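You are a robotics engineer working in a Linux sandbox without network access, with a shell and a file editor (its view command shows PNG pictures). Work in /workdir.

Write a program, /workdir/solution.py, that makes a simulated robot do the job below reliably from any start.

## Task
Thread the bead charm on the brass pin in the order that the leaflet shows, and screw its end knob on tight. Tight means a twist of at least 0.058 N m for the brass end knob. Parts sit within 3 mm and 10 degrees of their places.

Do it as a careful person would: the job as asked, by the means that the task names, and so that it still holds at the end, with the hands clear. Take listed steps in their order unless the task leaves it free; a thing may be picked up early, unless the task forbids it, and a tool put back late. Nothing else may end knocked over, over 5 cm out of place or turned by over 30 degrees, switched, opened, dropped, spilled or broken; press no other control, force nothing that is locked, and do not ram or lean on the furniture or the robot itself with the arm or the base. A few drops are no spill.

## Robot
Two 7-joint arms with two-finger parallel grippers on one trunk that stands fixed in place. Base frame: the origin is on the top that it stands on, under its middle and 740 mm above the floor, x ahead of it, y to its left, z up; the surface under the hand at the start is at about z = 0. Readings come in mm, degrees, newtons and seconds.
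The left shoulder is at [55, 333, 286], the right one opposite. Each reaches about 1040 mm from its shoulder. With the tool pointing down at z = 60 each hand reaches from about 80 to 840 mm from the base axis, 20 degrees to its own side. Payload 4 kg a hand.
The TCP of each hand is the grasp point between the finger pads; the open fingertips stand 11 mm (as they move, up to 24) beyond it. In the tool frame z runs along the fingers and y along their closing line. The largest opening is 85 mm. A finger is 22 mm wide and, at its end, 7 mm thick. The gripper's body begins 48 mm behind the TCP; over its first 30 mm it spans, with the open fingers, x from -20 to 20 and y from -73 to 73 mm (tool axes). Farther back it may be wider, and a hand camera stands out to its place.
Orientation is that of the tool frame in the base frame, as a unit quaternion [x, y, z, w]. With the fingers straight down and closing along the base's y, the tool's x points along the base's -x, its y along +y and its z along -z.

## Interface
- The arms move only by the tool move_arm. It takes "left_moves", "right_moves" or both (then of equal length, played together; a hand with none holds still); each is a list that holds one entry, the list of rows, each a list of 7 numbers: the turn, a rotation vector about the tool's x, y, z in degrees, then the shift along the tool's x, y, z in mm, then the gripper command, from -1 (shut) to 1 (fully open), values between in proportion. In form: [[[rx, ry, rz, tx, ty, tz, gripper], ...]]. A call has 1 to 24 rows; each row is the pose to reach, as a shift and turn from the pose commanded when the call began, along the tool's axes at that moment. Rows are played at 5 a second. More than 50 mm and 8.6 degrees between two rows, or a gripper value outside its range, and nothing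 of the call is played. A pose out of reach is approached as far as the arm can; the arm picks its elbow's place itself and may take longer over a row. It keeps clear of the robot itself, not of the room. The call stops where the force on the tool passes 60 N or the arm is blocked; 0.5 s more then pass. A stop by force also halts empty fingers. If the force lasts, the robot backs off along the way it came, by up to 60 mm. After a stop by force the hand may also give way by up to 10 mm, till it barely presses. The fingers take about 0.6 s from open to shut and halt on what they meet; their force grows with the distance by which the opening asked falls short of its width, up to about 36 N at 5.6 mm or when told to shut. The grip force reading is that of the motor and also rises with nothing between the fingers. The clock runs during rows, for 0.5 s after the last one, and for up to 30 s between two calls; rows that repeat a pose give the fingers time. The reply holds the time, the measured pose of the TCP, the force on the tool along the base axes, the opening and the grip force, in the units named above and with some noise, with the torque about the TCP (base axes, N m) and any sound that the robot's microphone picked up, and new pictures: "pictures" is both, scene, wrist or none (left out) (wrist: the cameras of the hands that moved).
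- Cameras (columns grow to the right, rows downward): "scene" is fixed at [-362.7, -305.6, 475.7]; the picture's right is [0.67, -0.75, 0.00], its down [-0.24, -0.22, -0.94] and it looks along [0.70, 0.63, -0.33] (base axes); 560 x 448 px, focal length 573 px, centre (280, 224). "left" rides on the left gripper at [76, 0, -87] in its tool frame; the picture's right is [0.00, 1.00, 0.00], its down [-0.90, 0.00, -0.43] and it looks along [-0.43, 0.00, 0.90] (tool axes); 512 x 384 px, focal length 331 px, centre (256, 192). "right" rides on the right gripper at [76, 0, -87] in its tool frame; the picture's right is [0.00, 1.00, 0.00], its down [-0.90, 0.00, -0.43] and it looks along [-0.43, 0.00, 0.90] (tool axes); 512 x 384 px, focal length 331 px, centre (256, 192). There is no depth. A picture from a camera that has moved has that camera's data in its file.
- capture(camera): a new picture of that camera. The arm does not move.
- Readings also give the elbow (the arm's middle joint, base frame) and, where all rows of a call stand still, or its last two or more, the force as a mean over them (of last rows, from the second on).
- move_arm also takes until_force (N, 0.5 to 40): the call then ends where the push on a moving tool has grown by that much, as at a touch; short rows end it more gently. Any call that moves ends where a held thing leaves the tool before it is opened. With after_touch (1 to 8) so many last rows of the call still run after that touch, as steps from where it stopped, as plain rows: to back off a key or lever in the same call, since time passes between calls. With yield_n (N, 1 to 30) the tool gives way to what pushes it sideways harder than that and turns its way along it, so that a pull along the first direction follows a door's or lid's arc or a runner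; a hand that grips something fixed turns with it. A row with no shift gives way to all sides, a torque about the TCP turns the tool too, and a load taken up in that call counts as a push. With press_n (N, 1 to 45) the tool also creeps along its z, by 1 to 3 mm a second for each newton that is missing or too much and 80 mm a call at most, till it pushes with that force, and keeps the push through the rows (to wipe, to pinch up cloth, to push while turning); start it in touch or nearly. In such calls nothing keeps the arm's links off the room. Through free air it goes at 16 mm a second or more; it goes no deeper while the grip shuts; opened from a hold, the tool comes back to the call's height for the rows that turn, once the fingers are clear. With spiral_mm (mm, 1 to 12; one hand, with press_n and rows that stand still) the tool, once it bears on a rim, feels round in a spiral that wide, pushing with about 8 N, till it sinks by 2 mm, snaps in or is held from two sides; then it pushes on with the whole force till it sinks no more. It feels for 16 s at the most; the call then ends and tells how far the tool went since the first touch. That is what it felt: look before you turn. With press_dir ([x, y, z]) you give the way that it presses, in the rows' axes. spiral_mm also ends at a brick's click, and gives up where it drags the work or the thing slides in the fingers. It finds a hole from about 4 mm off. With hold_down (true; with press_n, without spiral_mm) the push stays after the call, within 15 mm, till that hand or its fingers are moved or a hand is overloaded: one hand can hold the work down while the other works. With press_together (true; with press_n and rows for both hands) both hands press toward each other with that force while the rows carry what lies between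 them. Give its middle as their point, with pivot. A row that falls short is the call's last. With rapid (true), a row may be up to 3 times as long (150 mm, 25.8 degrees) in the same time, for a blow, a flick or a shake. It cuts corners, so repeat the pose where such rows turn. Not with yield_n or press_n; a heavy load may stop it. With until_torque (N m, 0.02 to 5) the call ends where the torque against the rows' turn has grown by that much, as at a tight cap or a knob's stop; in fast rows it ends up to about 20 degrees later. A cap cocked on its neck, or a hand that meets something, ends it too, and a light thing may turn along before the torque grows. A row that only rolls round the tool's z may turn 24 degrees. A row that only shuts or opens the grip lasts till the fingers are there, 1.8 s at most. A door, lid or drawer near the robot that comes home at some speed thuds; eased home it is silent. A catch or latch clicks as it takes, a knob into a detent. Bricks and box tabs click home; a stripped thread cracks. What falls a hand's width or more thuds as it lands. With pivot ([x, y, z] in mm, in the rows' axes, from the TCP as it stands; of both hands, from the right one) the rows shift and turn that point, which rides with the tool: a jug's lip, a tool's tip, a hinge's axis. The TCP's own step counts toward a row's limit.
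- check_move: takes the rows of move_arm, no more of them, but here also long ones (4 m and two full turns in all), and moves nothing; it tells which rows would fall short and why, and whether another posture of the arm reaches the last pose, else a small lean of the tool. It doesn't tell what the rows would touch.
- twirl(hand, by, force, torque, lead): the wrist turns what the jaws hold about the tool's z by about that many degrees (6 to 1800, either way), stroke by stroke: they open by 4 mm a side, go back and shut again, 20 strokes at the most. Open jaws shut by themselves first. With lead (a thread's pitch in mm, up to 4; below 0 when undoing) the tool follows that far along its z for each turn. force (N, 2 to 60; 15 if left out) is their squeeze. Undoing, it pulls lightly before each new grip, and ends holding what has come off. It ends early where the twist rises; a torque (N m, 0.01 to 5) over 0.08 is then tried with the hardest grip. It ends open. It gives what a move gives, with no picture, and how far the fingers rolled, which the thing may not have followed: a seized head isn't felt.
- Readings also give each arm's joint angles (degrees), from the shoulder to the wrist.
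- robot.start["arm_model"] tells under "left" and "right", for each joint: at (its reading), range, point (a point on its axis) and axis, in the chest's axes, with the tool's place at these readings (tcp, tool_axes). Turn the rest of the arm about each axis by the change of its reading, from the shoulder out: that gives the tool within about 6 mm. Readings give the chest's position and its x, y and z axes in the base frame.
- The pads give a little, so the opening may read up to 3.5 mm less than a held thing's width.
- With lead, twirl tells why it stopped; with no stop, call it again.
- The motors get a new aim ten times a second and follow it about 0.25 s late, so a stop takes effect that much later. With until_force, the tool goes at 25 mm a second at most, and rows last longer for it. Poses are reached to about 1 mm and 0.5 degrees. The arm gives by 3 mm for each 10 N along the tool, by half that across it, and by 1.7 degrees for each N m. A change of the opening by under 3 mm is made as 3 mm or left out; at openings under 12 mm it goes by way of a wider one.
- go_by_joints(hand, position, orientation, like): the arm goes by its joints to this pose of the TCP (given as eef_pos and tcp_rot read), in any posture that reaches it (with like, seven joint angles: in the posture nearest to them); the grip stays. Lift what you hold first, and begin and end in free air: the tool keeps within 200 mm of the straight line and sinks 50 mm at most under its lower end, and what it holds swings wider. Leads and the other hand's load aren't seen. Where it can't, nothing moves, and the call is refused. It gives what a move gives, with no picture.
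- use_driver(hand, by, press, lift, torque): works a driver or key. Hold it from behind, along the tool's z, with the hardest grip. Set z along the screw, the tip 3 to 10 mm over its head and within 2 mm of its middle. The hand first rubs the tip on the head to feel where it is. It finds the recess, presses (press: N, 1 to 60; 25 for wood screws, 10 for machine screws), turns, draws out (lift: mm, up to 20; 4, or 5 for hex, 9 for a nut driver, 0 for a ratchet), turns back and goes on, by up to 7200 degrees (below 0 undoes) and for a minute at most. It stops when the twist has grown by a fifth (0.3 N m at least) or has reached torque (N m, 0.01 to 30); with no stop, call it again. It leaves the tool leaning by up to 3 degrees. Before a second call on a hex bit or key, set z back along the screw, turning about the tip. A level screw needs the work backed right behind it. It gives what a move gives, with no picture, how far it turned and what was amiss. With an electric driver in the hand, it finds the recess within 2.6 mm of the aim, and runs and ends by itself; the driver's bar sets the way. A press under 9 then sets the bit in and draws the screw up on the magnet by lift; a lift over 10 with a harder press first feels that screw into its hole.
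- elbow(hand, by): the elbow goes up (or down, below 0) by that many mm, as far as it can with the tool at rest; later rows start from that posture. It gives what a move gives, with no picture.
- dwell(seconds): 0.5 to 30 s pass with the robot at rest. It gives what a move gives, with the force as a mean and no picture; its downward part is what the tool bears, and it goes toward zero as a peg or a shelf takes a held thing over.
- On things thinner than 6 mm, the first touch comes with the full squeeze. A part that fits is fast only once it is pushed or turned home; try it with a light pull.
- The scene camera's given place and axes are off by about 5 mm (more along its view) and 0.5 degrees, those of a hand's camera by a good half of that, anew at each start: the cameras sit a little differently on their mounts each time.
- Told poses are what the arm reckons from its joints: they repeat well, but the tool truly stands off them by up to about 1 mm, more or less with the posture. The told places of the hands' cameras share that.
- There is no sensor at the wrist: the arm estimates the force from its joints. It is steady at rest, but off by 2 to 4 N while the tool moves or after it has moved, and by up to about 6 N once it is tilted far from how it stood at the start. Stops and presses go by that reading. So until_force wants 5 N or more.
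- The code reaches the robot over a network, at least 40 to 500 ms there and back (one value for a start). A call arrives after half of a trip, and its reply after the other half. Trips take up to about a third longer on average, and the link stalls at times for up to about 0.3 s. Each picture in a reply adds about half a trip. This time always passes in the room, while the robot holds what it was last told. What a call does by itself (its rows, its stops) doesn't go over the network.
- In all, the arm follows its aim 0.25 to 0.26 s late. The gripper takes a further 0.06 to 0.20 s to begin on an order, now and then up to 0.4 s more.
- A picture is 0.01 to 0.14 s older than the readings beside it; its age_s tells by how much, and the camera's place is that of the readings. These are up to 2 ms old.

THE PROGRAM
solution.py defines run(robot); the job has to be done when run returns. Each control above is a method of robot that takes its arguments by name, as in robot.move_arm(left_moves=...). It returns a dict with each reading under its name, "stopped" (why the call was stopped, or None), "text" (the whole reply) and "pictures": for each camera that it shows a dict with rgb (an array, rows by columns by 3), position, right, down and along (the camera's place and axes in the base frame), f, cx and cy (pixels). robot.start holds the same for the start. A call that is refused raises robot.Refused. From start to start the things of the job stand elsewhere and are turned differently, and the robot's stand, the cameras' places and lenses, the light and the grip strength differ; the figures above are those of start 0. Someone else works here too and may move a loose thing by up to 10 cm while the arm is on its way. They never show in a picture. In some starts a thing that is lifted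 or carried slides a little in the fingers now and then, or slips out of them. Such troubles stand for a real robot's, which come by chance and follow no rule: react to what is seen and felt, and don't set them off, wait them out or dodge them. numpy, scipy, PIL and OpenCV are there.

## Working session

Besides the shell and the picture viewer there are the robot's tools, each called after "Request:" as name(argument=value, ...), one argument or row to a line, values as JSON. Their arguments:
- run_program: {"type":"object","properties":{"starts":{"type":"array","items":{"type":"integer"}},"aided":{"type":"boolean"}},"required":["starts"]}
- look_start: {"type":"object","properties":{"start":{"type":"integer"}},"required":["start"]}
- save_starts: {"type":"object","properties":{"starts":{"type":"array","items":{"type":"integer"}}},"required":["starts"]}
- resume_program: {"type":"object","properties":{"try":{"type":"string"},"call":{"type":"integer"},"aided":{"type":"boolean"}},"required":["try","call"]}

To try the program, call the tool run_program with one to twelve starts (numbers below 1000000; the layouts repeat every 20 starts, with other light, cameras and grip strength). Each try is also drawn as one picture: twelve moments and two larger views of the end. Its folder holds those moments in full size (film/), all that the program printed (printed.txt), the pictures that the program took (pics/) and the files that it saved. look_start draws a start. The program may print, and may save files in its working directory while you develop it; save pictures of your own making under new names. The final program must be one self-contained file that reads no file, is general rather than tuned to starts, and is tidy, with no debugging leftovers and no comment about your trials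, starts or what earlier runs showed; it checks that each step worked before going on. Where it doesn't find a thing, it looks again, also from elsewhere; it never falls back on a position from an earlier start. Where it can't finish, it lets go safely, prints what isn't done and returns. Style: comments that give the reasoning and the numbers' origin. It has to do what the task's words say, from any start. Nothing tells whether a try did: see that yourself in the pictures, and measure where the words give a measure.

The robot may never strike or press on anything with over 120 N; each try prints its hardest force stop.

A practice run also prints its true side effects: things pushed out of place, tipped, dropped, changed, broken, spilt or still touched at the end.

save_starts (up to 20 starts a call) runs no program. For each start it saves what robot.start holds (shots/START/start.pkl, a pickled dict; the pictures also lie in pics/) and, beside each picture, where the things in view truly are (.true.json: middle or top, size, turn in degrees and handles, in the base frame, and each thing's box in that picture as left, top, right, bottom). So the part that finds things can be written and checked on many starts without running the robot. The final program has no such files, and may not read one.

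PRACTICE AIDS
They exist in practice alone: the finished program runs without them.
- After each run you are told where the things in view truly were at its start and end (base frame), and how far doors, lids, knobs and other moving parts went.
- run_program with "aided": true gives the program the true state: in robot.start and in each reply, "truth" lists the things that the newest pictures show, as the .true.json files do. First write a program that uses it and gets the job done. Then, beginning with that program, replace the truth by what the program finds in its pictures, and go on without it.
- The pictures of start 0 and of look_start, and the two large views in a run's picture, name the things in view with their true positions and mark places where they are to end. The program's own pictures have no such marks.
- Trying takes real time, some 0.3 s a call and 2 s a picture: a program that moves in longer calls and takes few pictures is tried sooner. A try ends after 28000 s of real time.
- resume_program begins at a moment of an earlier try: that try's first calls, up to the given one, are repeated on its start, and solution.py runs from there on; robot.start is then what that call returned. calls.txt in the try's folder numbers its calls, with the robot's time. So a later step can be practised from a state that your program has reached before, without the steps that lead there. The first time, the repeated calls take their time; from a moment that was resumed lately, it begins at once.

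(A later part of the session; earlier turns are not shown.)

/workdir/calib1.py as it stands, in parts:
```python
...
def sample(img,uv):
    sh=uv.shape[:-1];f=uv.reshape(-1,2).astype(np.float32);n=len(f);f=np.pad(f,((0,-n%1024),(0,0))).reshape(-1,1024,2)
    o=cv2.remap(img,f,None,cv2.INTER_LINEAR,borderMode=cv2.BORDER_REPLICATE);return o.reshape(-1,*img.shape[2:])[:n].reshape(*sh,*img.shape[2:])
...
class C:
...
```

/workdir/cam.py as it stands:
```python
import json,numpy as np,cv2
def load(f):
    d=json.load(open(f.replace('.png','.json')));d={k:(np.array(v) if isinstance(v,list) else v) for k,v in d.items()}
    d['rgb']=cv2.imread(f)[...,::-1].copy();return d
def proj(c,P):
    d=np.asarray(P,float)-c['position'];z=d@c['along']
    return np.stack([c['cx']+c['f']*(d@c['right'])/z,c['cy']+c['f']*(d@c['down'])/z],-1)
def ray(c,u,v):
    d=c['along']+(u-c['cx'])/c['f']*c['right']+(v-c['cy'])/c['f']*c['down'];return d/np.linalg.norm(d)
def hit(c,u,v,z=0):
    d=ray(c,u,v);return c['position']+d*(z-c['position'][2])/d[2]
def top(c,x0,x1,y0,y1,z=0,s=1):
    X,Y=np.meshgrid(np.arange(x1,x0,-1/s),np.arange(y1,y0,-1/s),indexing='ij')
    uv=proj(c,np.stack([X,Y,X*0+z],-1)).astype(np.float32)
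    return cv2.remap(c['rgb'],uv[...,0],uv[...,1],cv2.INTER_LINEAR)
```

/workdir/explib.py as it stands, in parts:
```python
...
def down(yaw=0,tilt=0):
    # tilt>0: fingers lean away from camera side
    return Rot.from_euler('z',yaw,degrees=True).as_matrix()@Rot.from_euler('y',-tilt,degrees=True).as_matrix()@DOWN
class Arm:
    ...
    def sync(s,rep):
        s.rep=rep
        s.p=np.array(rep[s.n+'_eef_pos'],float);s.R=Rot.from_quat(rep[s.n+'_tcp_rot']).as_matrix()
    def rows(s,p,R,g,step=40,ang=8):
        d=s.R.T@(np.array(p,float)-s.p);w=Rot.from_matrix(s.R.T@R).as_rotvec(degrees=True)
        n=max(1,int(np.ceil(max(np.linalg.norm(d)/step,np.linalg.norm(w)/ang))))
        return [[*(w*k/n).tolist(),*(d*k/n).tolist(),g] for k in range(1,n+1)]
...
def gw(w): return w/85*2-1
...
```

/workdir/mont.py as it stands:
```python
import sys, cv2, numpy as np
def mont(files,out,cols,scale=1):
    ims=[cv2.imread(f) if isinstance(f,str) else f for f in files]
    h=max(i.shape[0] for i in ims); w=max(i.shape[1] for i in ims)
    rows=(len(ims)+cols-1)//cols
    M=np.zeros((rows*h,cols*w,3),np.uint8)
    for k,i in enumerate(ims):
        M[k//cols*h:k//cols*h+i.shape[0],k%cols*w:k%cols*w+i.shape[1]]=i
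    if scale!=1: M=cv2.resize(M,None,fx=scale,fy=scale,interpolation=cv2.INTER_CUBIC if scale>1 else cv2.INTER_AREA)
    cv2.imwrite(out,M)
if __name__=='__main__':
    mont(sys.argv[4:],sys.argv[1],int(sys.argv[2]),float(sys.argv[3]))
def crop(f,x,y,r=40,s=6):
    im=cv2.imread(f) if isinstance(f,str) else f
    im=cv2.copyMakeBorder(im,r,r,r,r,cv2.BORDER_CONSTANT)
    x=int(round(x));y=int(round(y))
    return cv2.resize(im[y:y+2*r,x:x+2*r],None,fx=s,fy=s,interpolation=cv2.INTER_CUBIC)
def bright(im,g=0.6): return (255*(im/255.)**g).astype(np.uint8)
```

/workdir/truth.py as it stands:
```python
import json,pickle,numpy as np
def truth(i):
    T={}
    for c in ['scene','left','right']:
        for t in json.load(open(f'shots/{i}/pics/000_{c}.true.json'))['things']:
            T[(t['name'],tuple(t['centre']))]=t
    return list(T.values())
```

```bash
cd /workdir && cut -c1-580 runs/011_start9/printed.txt | head -40; tail -12 runs/011_start9/calls.txt
```

```text
382.6 [319.7, 183.9, 183.8] J7 51.6 25.2 0.1 [([320.0, 183.0, 167.0], -40.0), ([320.0, 183.0, 86.0], -92.0)] {'stopped': None, 'stops so far': '4, the hardest at 60 N', 'fingers rolled': 176.0, 'strokes': 2} []
397.1 [319.4, 182.6, 183.5] J7 50.6 25.2 0.0 [([320.0, 183.0, 166.0], 143.0), ([320.0, 183.0, 86.0], -92.0)] {'stopped': None, 'stops so far': '4, the hardest at 60 N', 'fingers rolled': 176.0, 'strokes': 2} []
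411.5 [320.3, 182.8, 183.3] J7 50.9 25.2 0.1 [([320.0, 183.0, 166.0], -33.0), ([320.0, 183.0, 86.0], -92.0)] {'stopped': None, 'stops so far': '4, the hardest at 60 N', 'fingers rolled': 176.0, 'strokes': 2} []
426.2 [319.0, 183.8, 183.2] J7 50.7 25.2 0.1 [([320.0, 183.0, 166.0], 152.0), ([320.0, 183.0, 86.0], -91.0)] {'stopped': None, 'stops so far': '4, the hardest at 60 N', 'fingers rolled': 176.0, 'strokes': 2} []
440.2 [319.1, 183.3, 182.4] J7 50.6 25.2 0.0 [([320.0, 183.0, 165.0], -24.0), ([320.0, 183.0, 86.0], -91.0)] {'stopped': None, 'stops so far': '4, the hardest at 60 N', 'fingers rolled': 176.0, 'strokes': 2} []
454.7 [319.6, 183.4, 182.3] J7 50.7 25.2 0.1 [([320.0, 183.0, 165.0], 160.0), ([320.0, 183.0, 86.0], -92.0)] {'stopped': None, 'stops so far': '4, the hardest at 60 N', 'fingers rolled': 176.0, 'strokes': 2} []
474.1 [318.6, 182.5, 181.4] J7 -34.7 25.2 0.0 [([320.0, 183.0, 165.0], 80.0), ([320.0, 183.0, 86.0], -90.0)] {'stopped': 'the twist at the wrist rose to the torque asked for', 'stops so far': '4, the hardest at 60 N', 'fingers rolled': 71.0, 'strokes': 3} ['stopped: the twist at the wrist rose to the torque asked for']
489.1 [319.2, 183.2, 180.8] J7 -110.2 24.8 0.1 [([320.0, 183.0, 165.0], 81.0), ([320.0, 183.0, 86.0], -90.0)] {'stopped': 'the twist at the wrist rose to the torque asked for', 'stops so far': '4, the hardest at 60 N', 'fingers rolled': 2.0, 'strokes': 2} ['stopped: the twist at the wrist rose to the torque asked for']
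194 426.2 s twirl
195 431.1 s move_arm
196 440.2 s twirl
197 445.2 s move_arm
198 454.7 s twirl
199 459.8 s move_arm
200 474.1 s twirl
201 474.4 s capture
202 477.5 s move_arm
203 489.1 s twirl
204 489.4 s capture
205 490.7 s move_arm
```

```bash
cd /workdir && cp explib.py solution.py && cat >> solution.py <<'EOF'
def brief(r):
    k=[t for t in r['truth'] if 'knob' in t['name'] or 'brass bead pin' in t['name']]
    print(r['clock'],r['left_eef_pos'],'J7',r['left_joint angles'][6],r['left_width'],r['left_finger_force'],[(t['centre'],t['yaw']) for t in k],{k:v for k,v in r.items() if not k.startswith(('left','right','chest','text','pic','arm_model','truth','clock'))})
def run(robot):
    L=Arm(robot,'left');L.g=-1;z=182.3
    for t in (0.08,0.09,0.11,0.14,0.18,0.24,0.32):
        r=robot.move_arm(left_moves=[L.rows([320,183,z],down(270),gw(25),ang=8.4)])
        r=robot.twirl(hand='left',by=90,force=20,torque=t,lead=0.7);print(t,end=' ');brief(r)
        L.sync(r)
        if r.get('heard') or not r['stopped']:break
EOF
```

```text
(no output)
```

Request:
resume_program(
  try="runs/011_start9",
  call=205,
  aided=true,
)

```text
start 9: the program ran to its end; ended at 539 s after 8 calls; force stops 0; side effects: none; picture: runs/012_start9/film.png
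truly, at the start (base frame, mm): large turquoise bead middle [332.0, 113.0, 8.0], turned -179.0 degrees; large china bead middle [441.0, 188.0, 10.0], turned -75.0 degrees; large agate bead middle [357.0, 397.0, 11.0], turned 110.0 degrees; large walnut bead middle [458.0, 50.0, 9.0], turned -8.0 degrees; large jade bead middle [216.0, 121.0, 10.0], turned -112.0 degrees; large amber bead middle [449.0, 253.0, 9.0], turned -10.0 degrees; large obsidian bead middle [378.0, 123.0, 7.0], turned 63.0 degrees; brass end knob middle [402.0, 211.0, 8.0], turned -99.0 degrees; brass bead pin middle [320.0, 183.0, 86.0], turned -90.0 degrees; large glass bead middle [278.0, 292.0, 21.0], turned -90.0 degrees; bead board middle [330.0, 318.0, 8.0], turned -90.0 degrees; large amethyst bead middle [382.0, 344.0, 19.0], turned -90.0 degrees; large quartz bead middle [278.0, 74.0, 21.0], turned -90.0 degrees; bead board middle [330.0, 48.0, 8.0], turned -90.0 degrees; leaflet middle [591.0, 167.0, 133.0], turned -90.0 degrees; bobbin spindle middle [315.0, -186.0, 47.0], turned -90.0 degrees
truly, at the end (base frame, mm): large turquoise bead middle [320.0, 183.0, 37.0], turned -179.0 degrees; large china bead middle [320.0, 183.0, 55.0], turned -83.0 degrees; large agate bead middle [357.0, 397.0, 11.0], turned 110.0 degrees; large walnut bead middle [320.0, 183.0, 74.0], turned -18.0 degrees; large jade bead middle [319.0, 183.0, 92.0], turned -120.0 degrees; large amber bead middle [319.0, 183.0, 111.0], turned -14.0 degrees; large obsidian bead middle [320.0, 183.0, 127.0], turned 59.0 degrees; brass end knob middle [320.0, 183.0, 165.0], turned 79.0 degrees; brass bead pin middle [320.0, 183.0, 86.0], turned -92.0 degrees; large quartz bead middle [278.0, 74.0, 21.0],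 turned -90.0 degrees; bead board middle [330.0, 48.0, 8.0], turned -90.0 degrees; large glass bead middle [278.0, 292.0, 21.0], turned -90.0 degrees; bead board middle [330.0, 318.0, 8.0], turned -90.0 degrees; large amethyst bead middle [382.0, 344.0, 19.0], turned -90.0 degrees; bobbin spindle middle [315.0, -186.0, 47.0], turned -90.0 degrees; leaflet middle [591.0, 167.0, 133.0], turned -90.0 degrees
0.08 503.1 [319.6, 182.7, 183.0] J7 -108.3 25.2 0.1 [([320.0, 183.0, 165.0], 80.0), ([320.0, 183.0, 86.0], -90.0)] {'stopped': 'the twist at the wrist rose to the torque asked for', 'stops so far': '4, the hardest at 60 N', 'fingers rolled': 2.0, 'strokes': 2}
0.09 515.7 [320.4, 183.7, 182.4] J7 -107.2 25.2 0.1 [([320.0, 183.0, 165.0], 81.0), ([320.0, 183.0, 86.0], -90.0)] {'stopped': 'the twist at the wrist rose to the torque asked for', 'stops so far': '4, the hardest at 60 N', 'fingers rolled': 2.0, 'strokes': 2}
0.11 528.4 [320.0, 183.2, 182.2] J7 -105.7 25.2 0.0 [([320.0, 183.0, 165.0], 81.0), ([320.0, 183.0, 86.0], -89.0)] {'stopped': 'the twist at the wrist rose to the torque asked for', 'stops so far': '4, the hardest at 60 N', 'fingers rolled': 9.0, 'strokes': 2}
0.14 539.1 [319.9, 182.6, 182.0] J7 -32.2 25.2 0.0 [([320.0, 183.0, 165.0], 79.0), ([320.0, 183.0, 86.0], -92.0)] {'stopped': None, 'stops so far': '4, the hardest at 60 N', 'fingers rolled': 90.0, 'strokes': 2}
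```

```bash
cd /workdir && python3 mont.py v/a.png 4 0.95 shots/{0,3,5,7,11,14}/pics/000_{left,right}.png
```

```text
(no output)
```

View /workdir/v/a.png

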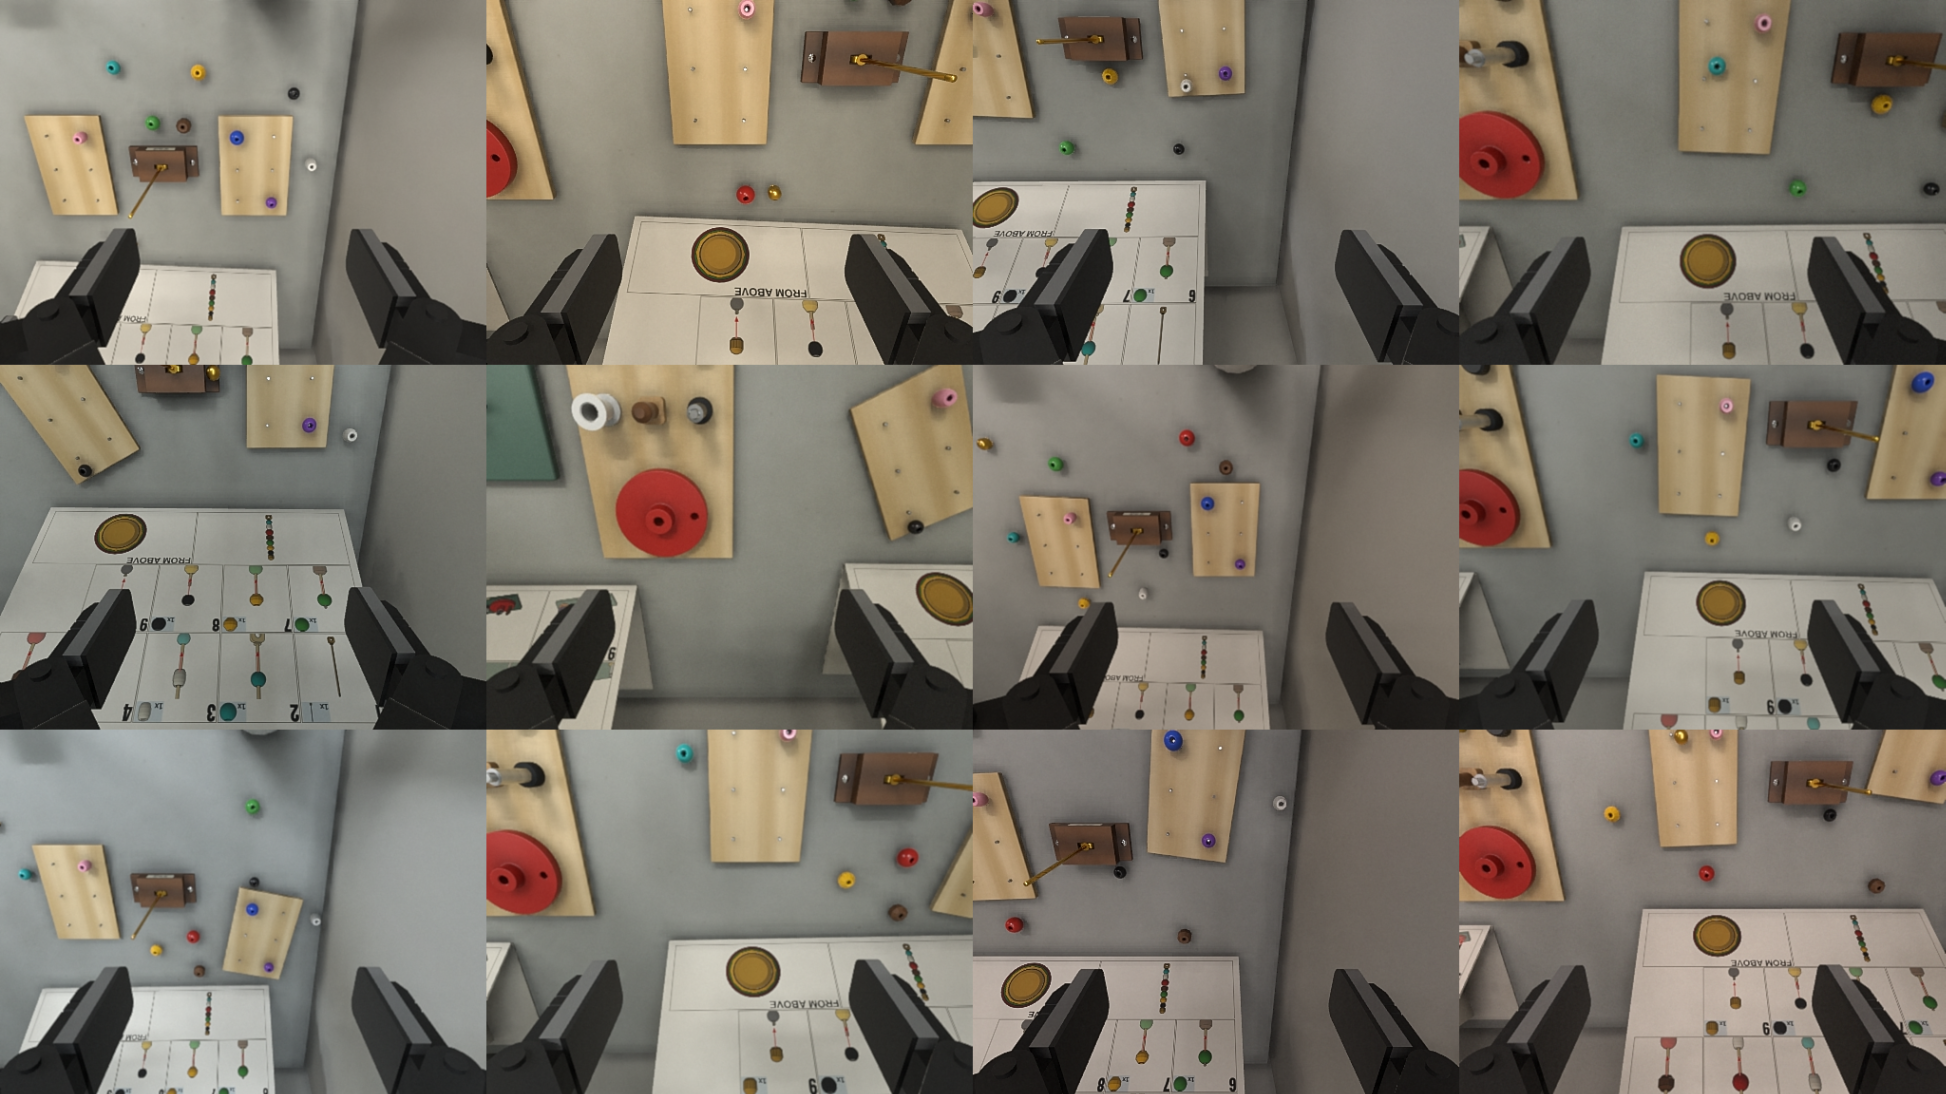

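```bash
cd /workdir && python3 - <<'EOF'
import glob,json,numpy as np,cv2
from cam import *;from mont import *
items=[(332,113,8),(441,188,10),(357,397,11),(458,50,9),(216,121,10),(449,253,9),(378,123,7),(402,211,8)]
A=[];B=[]
for f in sorted(glob.glob('runs/004_start9/pics/*_left.png')):
    c=load(f);p=c['position']
    if 160<p[2]<200:
        it=min(items,key=lambda i:np.hypot(i[0]-p[0],i[1]-76-p[1]));u=proj(c,it);A.append(crop(f,*u,40,3))
    elif 270<p[2]<300:
        u=proj(c,[320,183,175]);B.append(crop(f,*u,50,2.4))
print(len(A),len(B))
mont(A+B,'v/a.png',8)
EOF
```

```text
7 10
```

View /workdir/v/a.png

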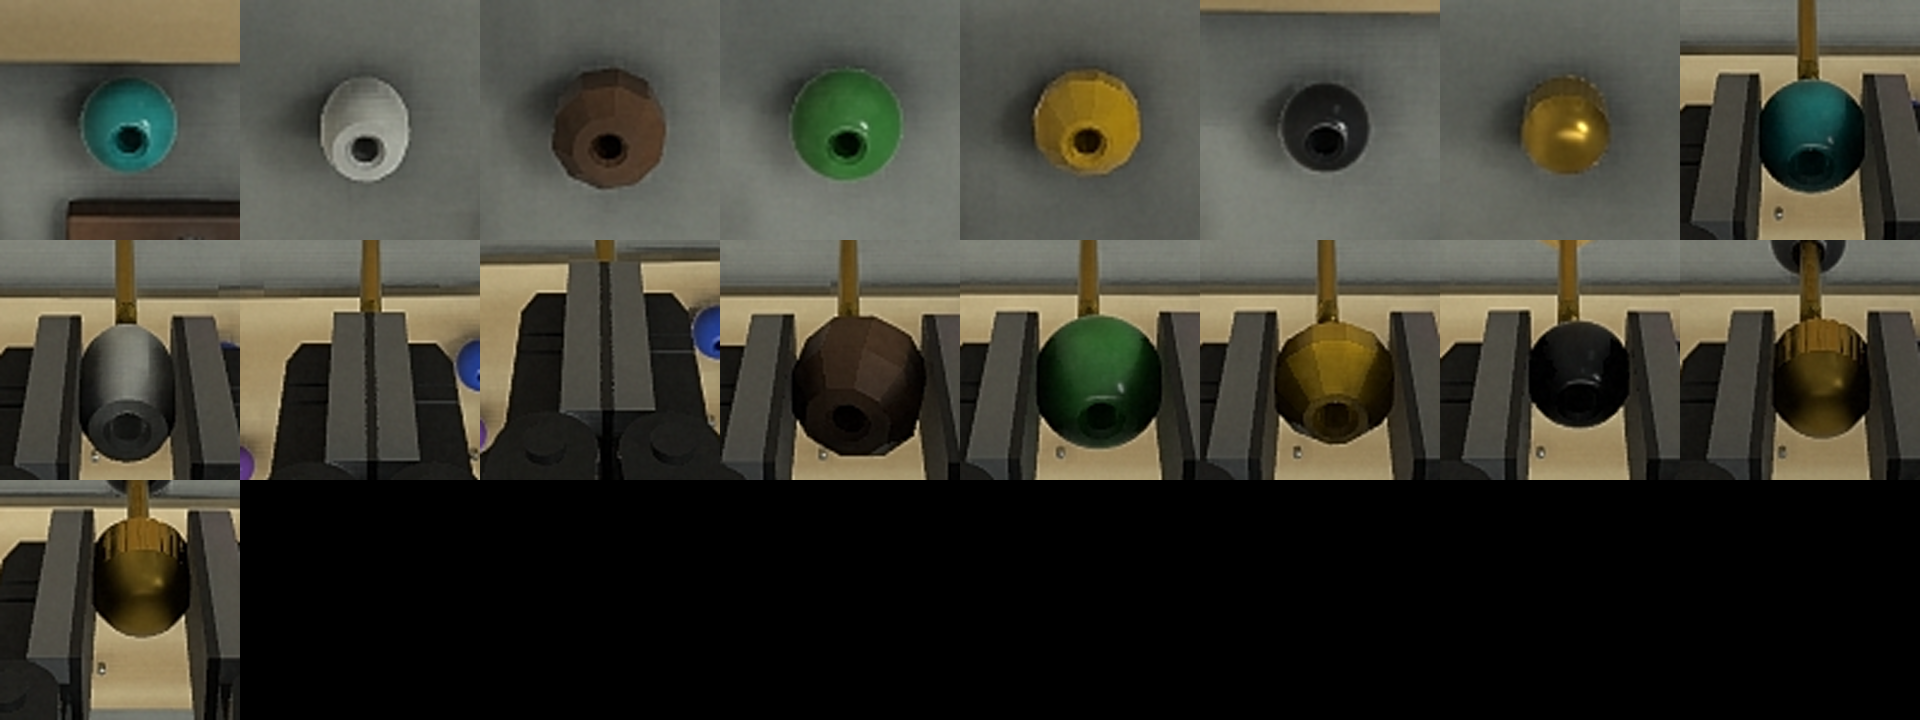

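```bash
cd /workdir && python3 - <<'EOF'
import glob,json,numpy as np,cv2
from cam import *;from mont import *
from truth import truth
out=[]
def rect(c,lf,s=2):
    x0=lf['centre'][0]-96;y0=lf['centre'][1]
    t,y=np.meshgrid(np.arange(140,-20,-1/s),np.arange(y0+220,y0-20,-1/s),indexing='ij')
    P=np.stack([x0+t*np.cos(np.radians(54)),y,t*np.sin(np.radians(54))],-1)
    uv=proj(c,P).astype(np.float32)-.5
    return cv2.remap(c['rgb'][...,::-1],uv[...,0],uv[...,1],cv2.INTER_CUBIC)
for f,i in [('runs/002_start0/pics/002_left.png',0),('runs/002_start0/pics/004_left.png',0),('shots/5/pics/000_left.png',5),('shots/14/pics/000_right.png',14)]:
    lf=[t for t in truth(i) if t['name']=='leaflet'][0];print(lf)
    out.append(rect(load(f),lf,3.5))
mont(out,'v/a.png',2)
EOF
cat > colstat.py <<'EOF'
import pickle,numpy as np,cv2
from truth import truth
from calib1 import *
e,D=pickle.load(open('calib.pkl','rb'))
R={}
for i in range(20):
    st=pickle.load(open(f'shots/{i}/start.pkl','rb'));T=truth(i)
    for j,h in enumerate(('left','right')):
        c=C(st,h);d=D[2*i+j];rgb=c.c['rgb'].astype(np.float32);L=np.log(rgb+8)
        pr=lambda P:c.pr((np.asarray(P)-c.p)@c.R,d)
        pin=np.array([t for t in T if t['name']=='brass bead pin'][0]['centre'])
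        g=np.stack(np.meshgrid(np.arange(-150,150,5)+pin[0],np.arange(-250,240,5)+pin[1],[0]),-1).reshape(-1,3);u=pr(g);ok=(u[:,0]>0)&(u[:,0]<511)&(u[:,1]>0)&(u[:,1]<235)
        v=sample(L,u[ok]);v=v[np.abs(v[:,0]-v[:,2])<.25];ref=np.median(v,0)
        R.setdefault('ref',[]).append([np.exp(ref.mean()),ref[0]-ref[1],ref[2]-ref[1]])
        for t in T:
            n=t['name'];p=np.array(t['centre'],float)
            if n.startswith('large') or 'knob' in n: r=t['size'][0]/2;n=n.split()[-2]
            elif n=='bead board': r=45;p[2]=11
            elif n=='brass bead pin': r=20;p[2]=25;n='holder'
            else: continue
            u=pr(p)
            if not(15<u[0]<497 and 15<u[1]<230):continue
            a=np.linspace(0,6.28,30);ring=np.concatenate([np.c_[np.cos(a),np.sin(a),0*a]*r*k for k in(.55,.65,.75)])
            v=np.median(sample(L,pr(p+ring))-ref,0);R.setdefault(n,[]).append([v.mean(),v[0]-v[1],v[2]-v[1]])
for n,v in R.items():
    v=np.array(v);print(f'{n:10}',len(v),'med',np.median(v,0),'lo',np.percentile(v,5,0),'hi',np.percentile(v,95,0))
EOF
python3 colstat.py
```

```text
{'name': 'leaflet', 'centre': [613.0, 144.0, 133.0], 'size': [420.0, 193.0, 265.0], 'yaw': -93.0, 'tilt': 0, 'foot_top_z': [0.0, 265.0], 'box': [122, 227, 512, 384]}
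{'name': 'leaflet', 'centre': [613.0, 144.0, 133.0], 'size': [420.0, 193.0, 265.0], 'yaw': -93.0, 'tilt': 0, 'foot_top_z': [0.0, 265.0], 'box': [122, 227, 512, 384]}
{'name': 'leaflet', 'centre': [590.0, 395.0, 133.0], 'size': [420.0, 193.0, 265.0], 'yaw': -91.0, 'tilt': 0, 'foot_top_z': [0.0, 265.0], 'box': [353, 209, 512, 383]}
{'name': 'leaflet', 'centre': [592.0, 169.0, 133.0], 'size': [420.0, 193.0, 265.0], 'yaw': -90.0, 'tilt': 0, 'foot_top_z': [0.0, 265.0], 'box': [168, 189, 512, 384]}Traceback (most recent call last):
  File "/workdir/colstat.py", line 22, in <module>
    if not(15<u[0]<497 and 15<u[1]<230):continue
           ^^^^^^^^^^^
ValueError: The truth value of an array with more than one element is ambiguous. Use a.any() or a.all()
```

View /workdir/v/a.png

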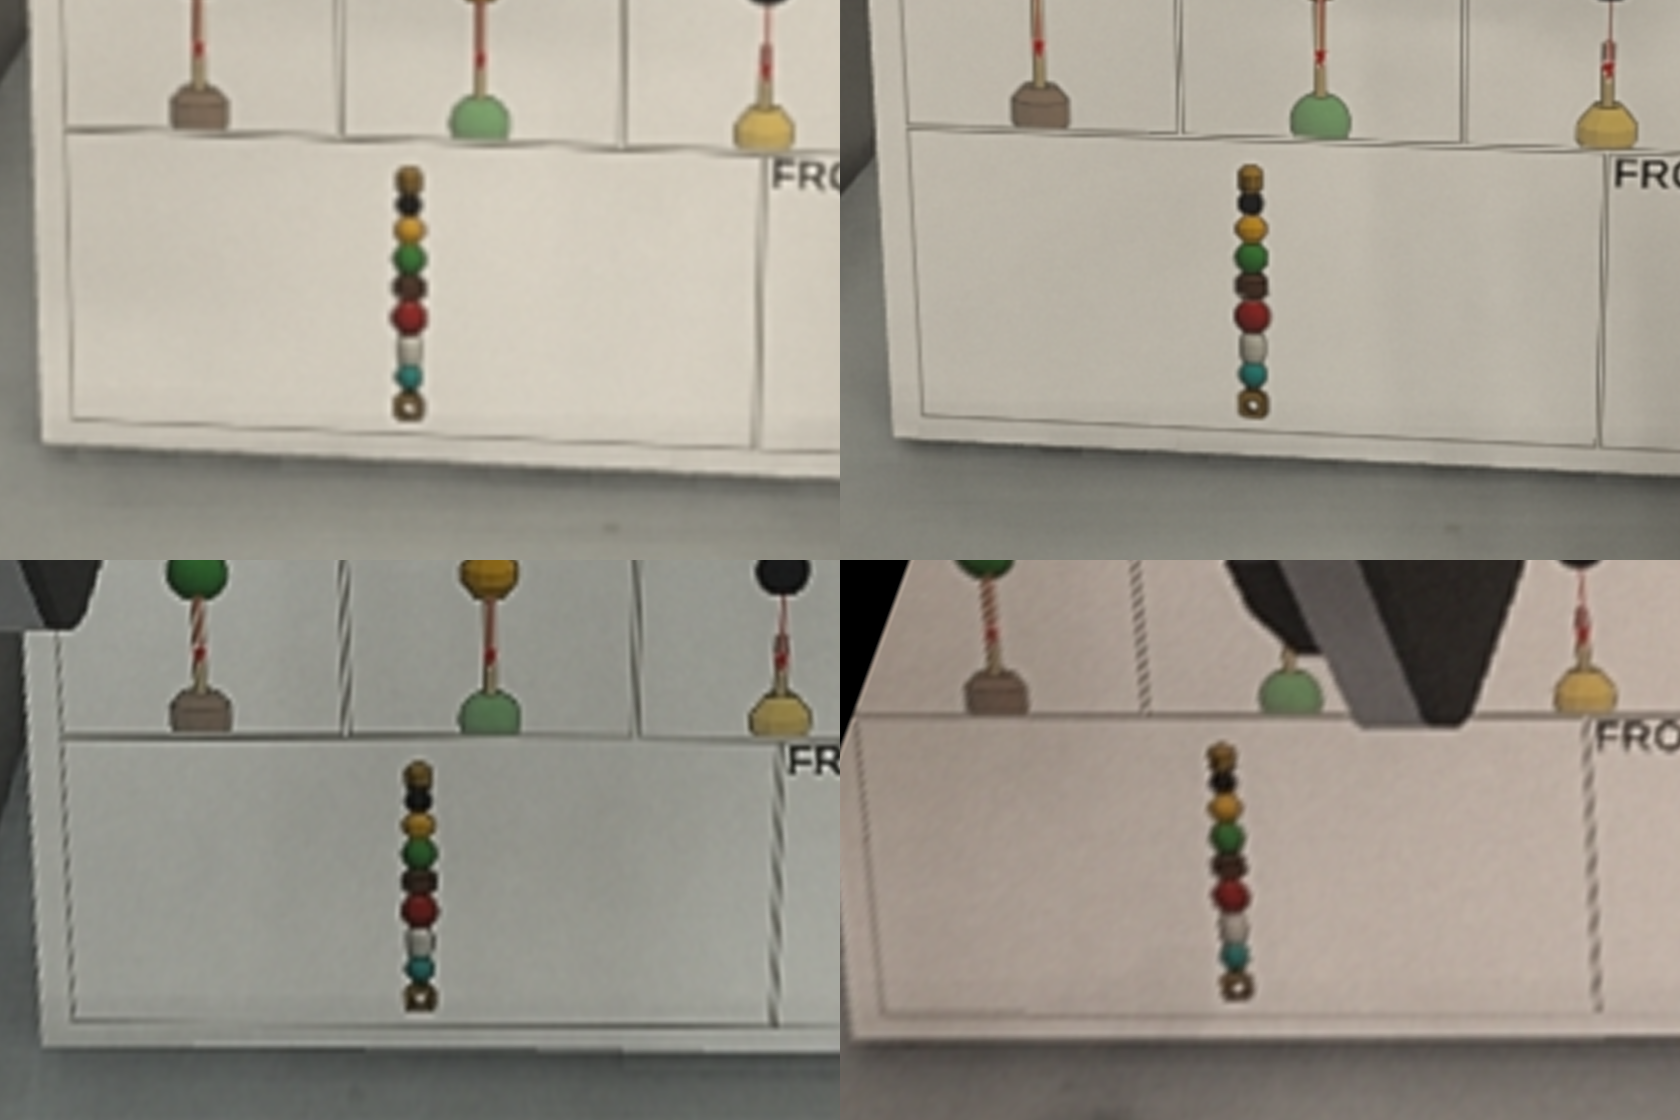

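```bash
cd /workdir && sed -i 's/            u=pr(p)$/            u=pr(p[None])[0]/' colstat.py && python3 colstat.py; python3 - <<'EOF'
from truth import truth
import numpy as np
for i in range(20):
    T=truth(i);pin=[t for t in T if t['name']=='brass bead pin'][0];lf=[t for t in T if t['name']=='leaflet']
    print(i,pin['centre'][:2],pin['yaw'],[(l['centre'][0]-pin['centre'][0],l['centre'][1]-pin['centre'][1],l['yaw']) for l in lf],[(t['name'].split()[-2],t['centre'][2],t['tilt']) for t in T if t.get('tilt',0)>0 and ('large' in t['name'] or 'knob' in t['name'])])
EOF
```

```text
ref        40 med [121.7    0.01  -0.06] lo [104.66  -0.04  -0.09] hi [154.48   0.05   0.  ]
turquoise  23 med [-0.4  -0.91  0.02] lo [-0.57 -0.97  0.  ] hi [-0.21 -0.71  0.03]
china      24 med [ 0.15  0.02 -0.  ] lo [-0.16  0.01 -0.02] hi [0.31 0.04 0.01]
walnut     21 med [-0.78  0.29 -0.22] lo [-0.92  0.26 -0.27] hi [-0.64  0.31 -0.18]
jade       20 med [-0.53 -0.57 -0.6 ] lo [-0.65 -0.6  -0.66] hi [-0.43 -0.5  -0.56]
amber      19 med [-0.24  0.25 -1.17] lo [-0.48  0.19 -1.26] hi [-0.15  0.27 -0.91]
obsidian   29 med [-1.29  0.03  0.02] lo [-1.59 -0.01 -0.03] hi [-1.    0.07  0.05]
holder     31 med [-0.62  0.26 -0.17] lo [-0.68  0.21 -0.19] hi [-0.5   0.27 -0.13]
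quartz     14 med [-0.08  0.38  0.12] lo [-0.17  0.28  0.01] hi [0.36 0.41 0.14]
bead board 39 med [ 0.23  0.12 -0.22] lo [ 0.07  0.11 -0.24] hi [ 0.29  0.14 -0.18]
glass      12 med [-0.54 -0.36  0.78] lo [-0.6  -0.42  0.73] hi [-0.48 -0.31  0.82]
agate      21 med [-0.77  1.13 -0.09] lo [-0.92  0.92 -0.11] hi [-0.62  1.22 -0.05]
end        15 med [-0.57  0.23 -0.83] lo [-0.66  0.17 -0.97] hi [-0.37  0.28 -0.36]
amethyst   14 med [-0.4   0.43  0.7 ] lo [-0.54  0.38  0.56] hi [-0.28  0.46  0.77]
0 [320.0, 183.0] -90.0 [(293.0, -39.0, -93.0)] []
1 [320.0, 233.0] -90.0 [] [('walnut', 21.0, 5)]
2 [320.0, 233.0] -90.0 [] []
3 [320.0, 233.0] -90.0 [(297.0, -78.0, -89.0)] []
4 [270.0, 183.0] -90.0 [(265.0, -9.0, -90.0)] [('jade', 10.0, 142)]
5 [320.0, 383.0] -90.0 [(270.0, 12.0, -91.0)] []
6 [270.0, 283.0] -90.0 [(295.0, -13.0, -93.0)] []
7 [320.0, 183.0] -90.0 [(303.0, -3.0, -92.0)] [('turquoise', 8.0, 180)]
8 [320.0, 283.0] -90.0 [] []
9 [320.0, 183.0] -90.0 [(271.0, -16.0, -90.0)] []
10 [320.0, 183.0] -90.0 [(280.0, 2.0, -88.0)] []
11 [320.0, 183.0] -90.0 [(292.0, -34.0, -89.0)] [('china', 10.0, 180)]
12 [320.0, 183.0] -90.0 [(294.0, 25.0, -86.0)] []
13 [320.0, 233.0] -90.0 [] [('jade', 21.0, 1)]
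14 [320.0, 183.0] -90.0 [(272.0, -14.0, -90.0)] [('jade', 10.0, 142)]
15 [320.0, 183.0] -90.0 [(285.0, -116.0, -91.0)] []
16 [270.0, 233.0] -90.0 [(301.0, -6.0, -92.0)] [('amber', 9.0, 180)]
17 [320.0, 383.0] -90.0 [(286.0, -29.0, -92.0)] []
18 [320.0, 183.0] -90.0 [(290.0, 13.0, -87.0)] [('china', 10.0, 180)]
19 [320.0, 183.0] -90.0 [(290.0, -63.0, -87.0)] []
```

```bash
cd /workdir && python3 - <<'EOF'
import glob,numpy as np,cv2
from cam import *;from mont import *
fs=sorted(glob.glob('runs/004_start9/pics/*_right.png'))
out=[]
for f in [fs[k] for k in (0,2,6,8,10,12,14)]+sorted(glob.glob('runs/011_start9/pics/*_right.png'))[-1:]:
    c=load(f);s=12
    z,x=np.meshgrid(np.arange(195,155,-1/s),np.arange(300,340,1/s),indexing='ij')
    uv=proj(c,np.stack([x,0*x+183,z],-1)).astype(np.float32)-.5
    im=bright(cv2.remap(c['rgb'][...,::-1],uv[...,0],uv[...,1],cv2.INTER_CUBIC),.7)
    im[::60,::6]=(0,0,255);im[::6,::60]=(0,0,255);out.append(im);print(f,c['position'])
mont(out,'v/a.png',4)
import pickle
for i in range(20):
    s=pickle.load(open(f'shots/{i}/start.pkl','rb'));print(i,s['left_eef_pos'],s['right_eef_pos'],np.round(s['left_joint angles']))
EOF
```

```text
runs/004_start9/pics/000_right.png [292.9  74.  464.1]
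runs/004_start9/pics/023_right.png [320.   12.7 246.4]
runs/004_start9/pics/060_right.png [320.6  13.1 245.7]
runs/004_start9/pics/065_right.png [320.6  13.1 245.7]
runs/004_start9/pics/083_right.png [320.4  13.3 245.6]
runs/004_start9/pics/101_right.png [320.5  13.3 245.6]
runs/004_start9/pics/119_right.png [320.5  14.  245.3]
runs/011_start9/pics/246_right.png [320.6 -55.9 247.1]
0 [224.3, 300.8, 349.6] [371.7, 59.8, 261.9] [ -62.  -30.  -34.  113.  -16.   92. -149.]
1 [235.1, 294.0, 283.3] [374.6, 34.0, 337.3] [ -70.  -32.  -43.  124.  -21.   81. -145.]
2 [226.4, 300.6, 370.1] [376.1, 1.5, 345.2] [ -72.  -33.  -35.  110.  -18.   98. -141.]
3 [386.2, 382.2, 360.8] [373.4, 45.3, 261.3] [  56.   38.  116.   96.  -34.  101. -121.]
4 [312.6, 337.3, 323.3] [372.6, 54.3, 331.9] [ -96.  -27.  -60.  109.  -23.   86. -139.]
5 [426.5, 459.2, 344.3] [374.0, 39.7, 261.1] [  13.   12.   42.   89.   -8.   82. -151.]
6 [333.5, 429.7, 365.4] [370.5, 64.6, 294.5] [ -28.   -3.   -7.   98.   -0.   84. -159.]
7 [216.7, 307.4, 382.5] [372.0, 56.8, 311.6] [ -70.  -33.  -31.  108.  -17.  100. -140.]
8 [424.9, 458.0, 337.0] [375.0, 29.4, 360.4] [  23.   14.   54.   91.  -11.   82. -148.]
9 [260.5, 271.4, 300.8] [369.2, 73.3, 377.6] [ -77.  -34.  -50.  118.  -25.   86. -146.]
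10 [283.4, 362.1, 309.5] [373.4, 48.9, 357.3] [ -93.  -26.  -53.  114.  -20.   82. -134.]
11 [215.8, 307.4, 386.8] [375.8, 20.0, 286.1] [ -68.  -32.  -31.  107.  -16.  101. -142.]
12 [308.6, 341.0, 386.5] [373.8, 44.5, 309.7] [-108.  -35.  -52.   99.  -28.  103. -125.]
13 [272.8, 370.1, 309.1] [375.1, 12.5, 344.0] [-105.  -33.  -51.  115.  -25.   88. -120.]
14 [303.6, 344.7, 328.8] [373.1, 47.7, 348.6] [ -96.  -27.  -57.  109.  -22.   87. -137.]
15 [269.2, 372.8, 384.6] [375.0, 28.7, 261.4] [ -93.  -27.  -44.  103.  -18.   97. -130.]
16 [372.2, 396.0, 350.7] [371.7, 62.9, 293.6] [  -2.    1.   10.   98.   -0.   82. -168.]
17 [446.4, 461.8, 329.7] [375.4, 20.2, 299.7] [   5.   14.   32.   87.   -8.   80. -153.]
18 [279.1, 365.8, 363.7] [376.0, 14.7, 285.4] [ -70.  -18.  -40.  106.  -12.   88. -148.]
19 [308.4, 341.8, 312.2] [375.1, 12.2, 363.6] [-111.  -40.  -55.  111.  -32.   94. -119.]
```

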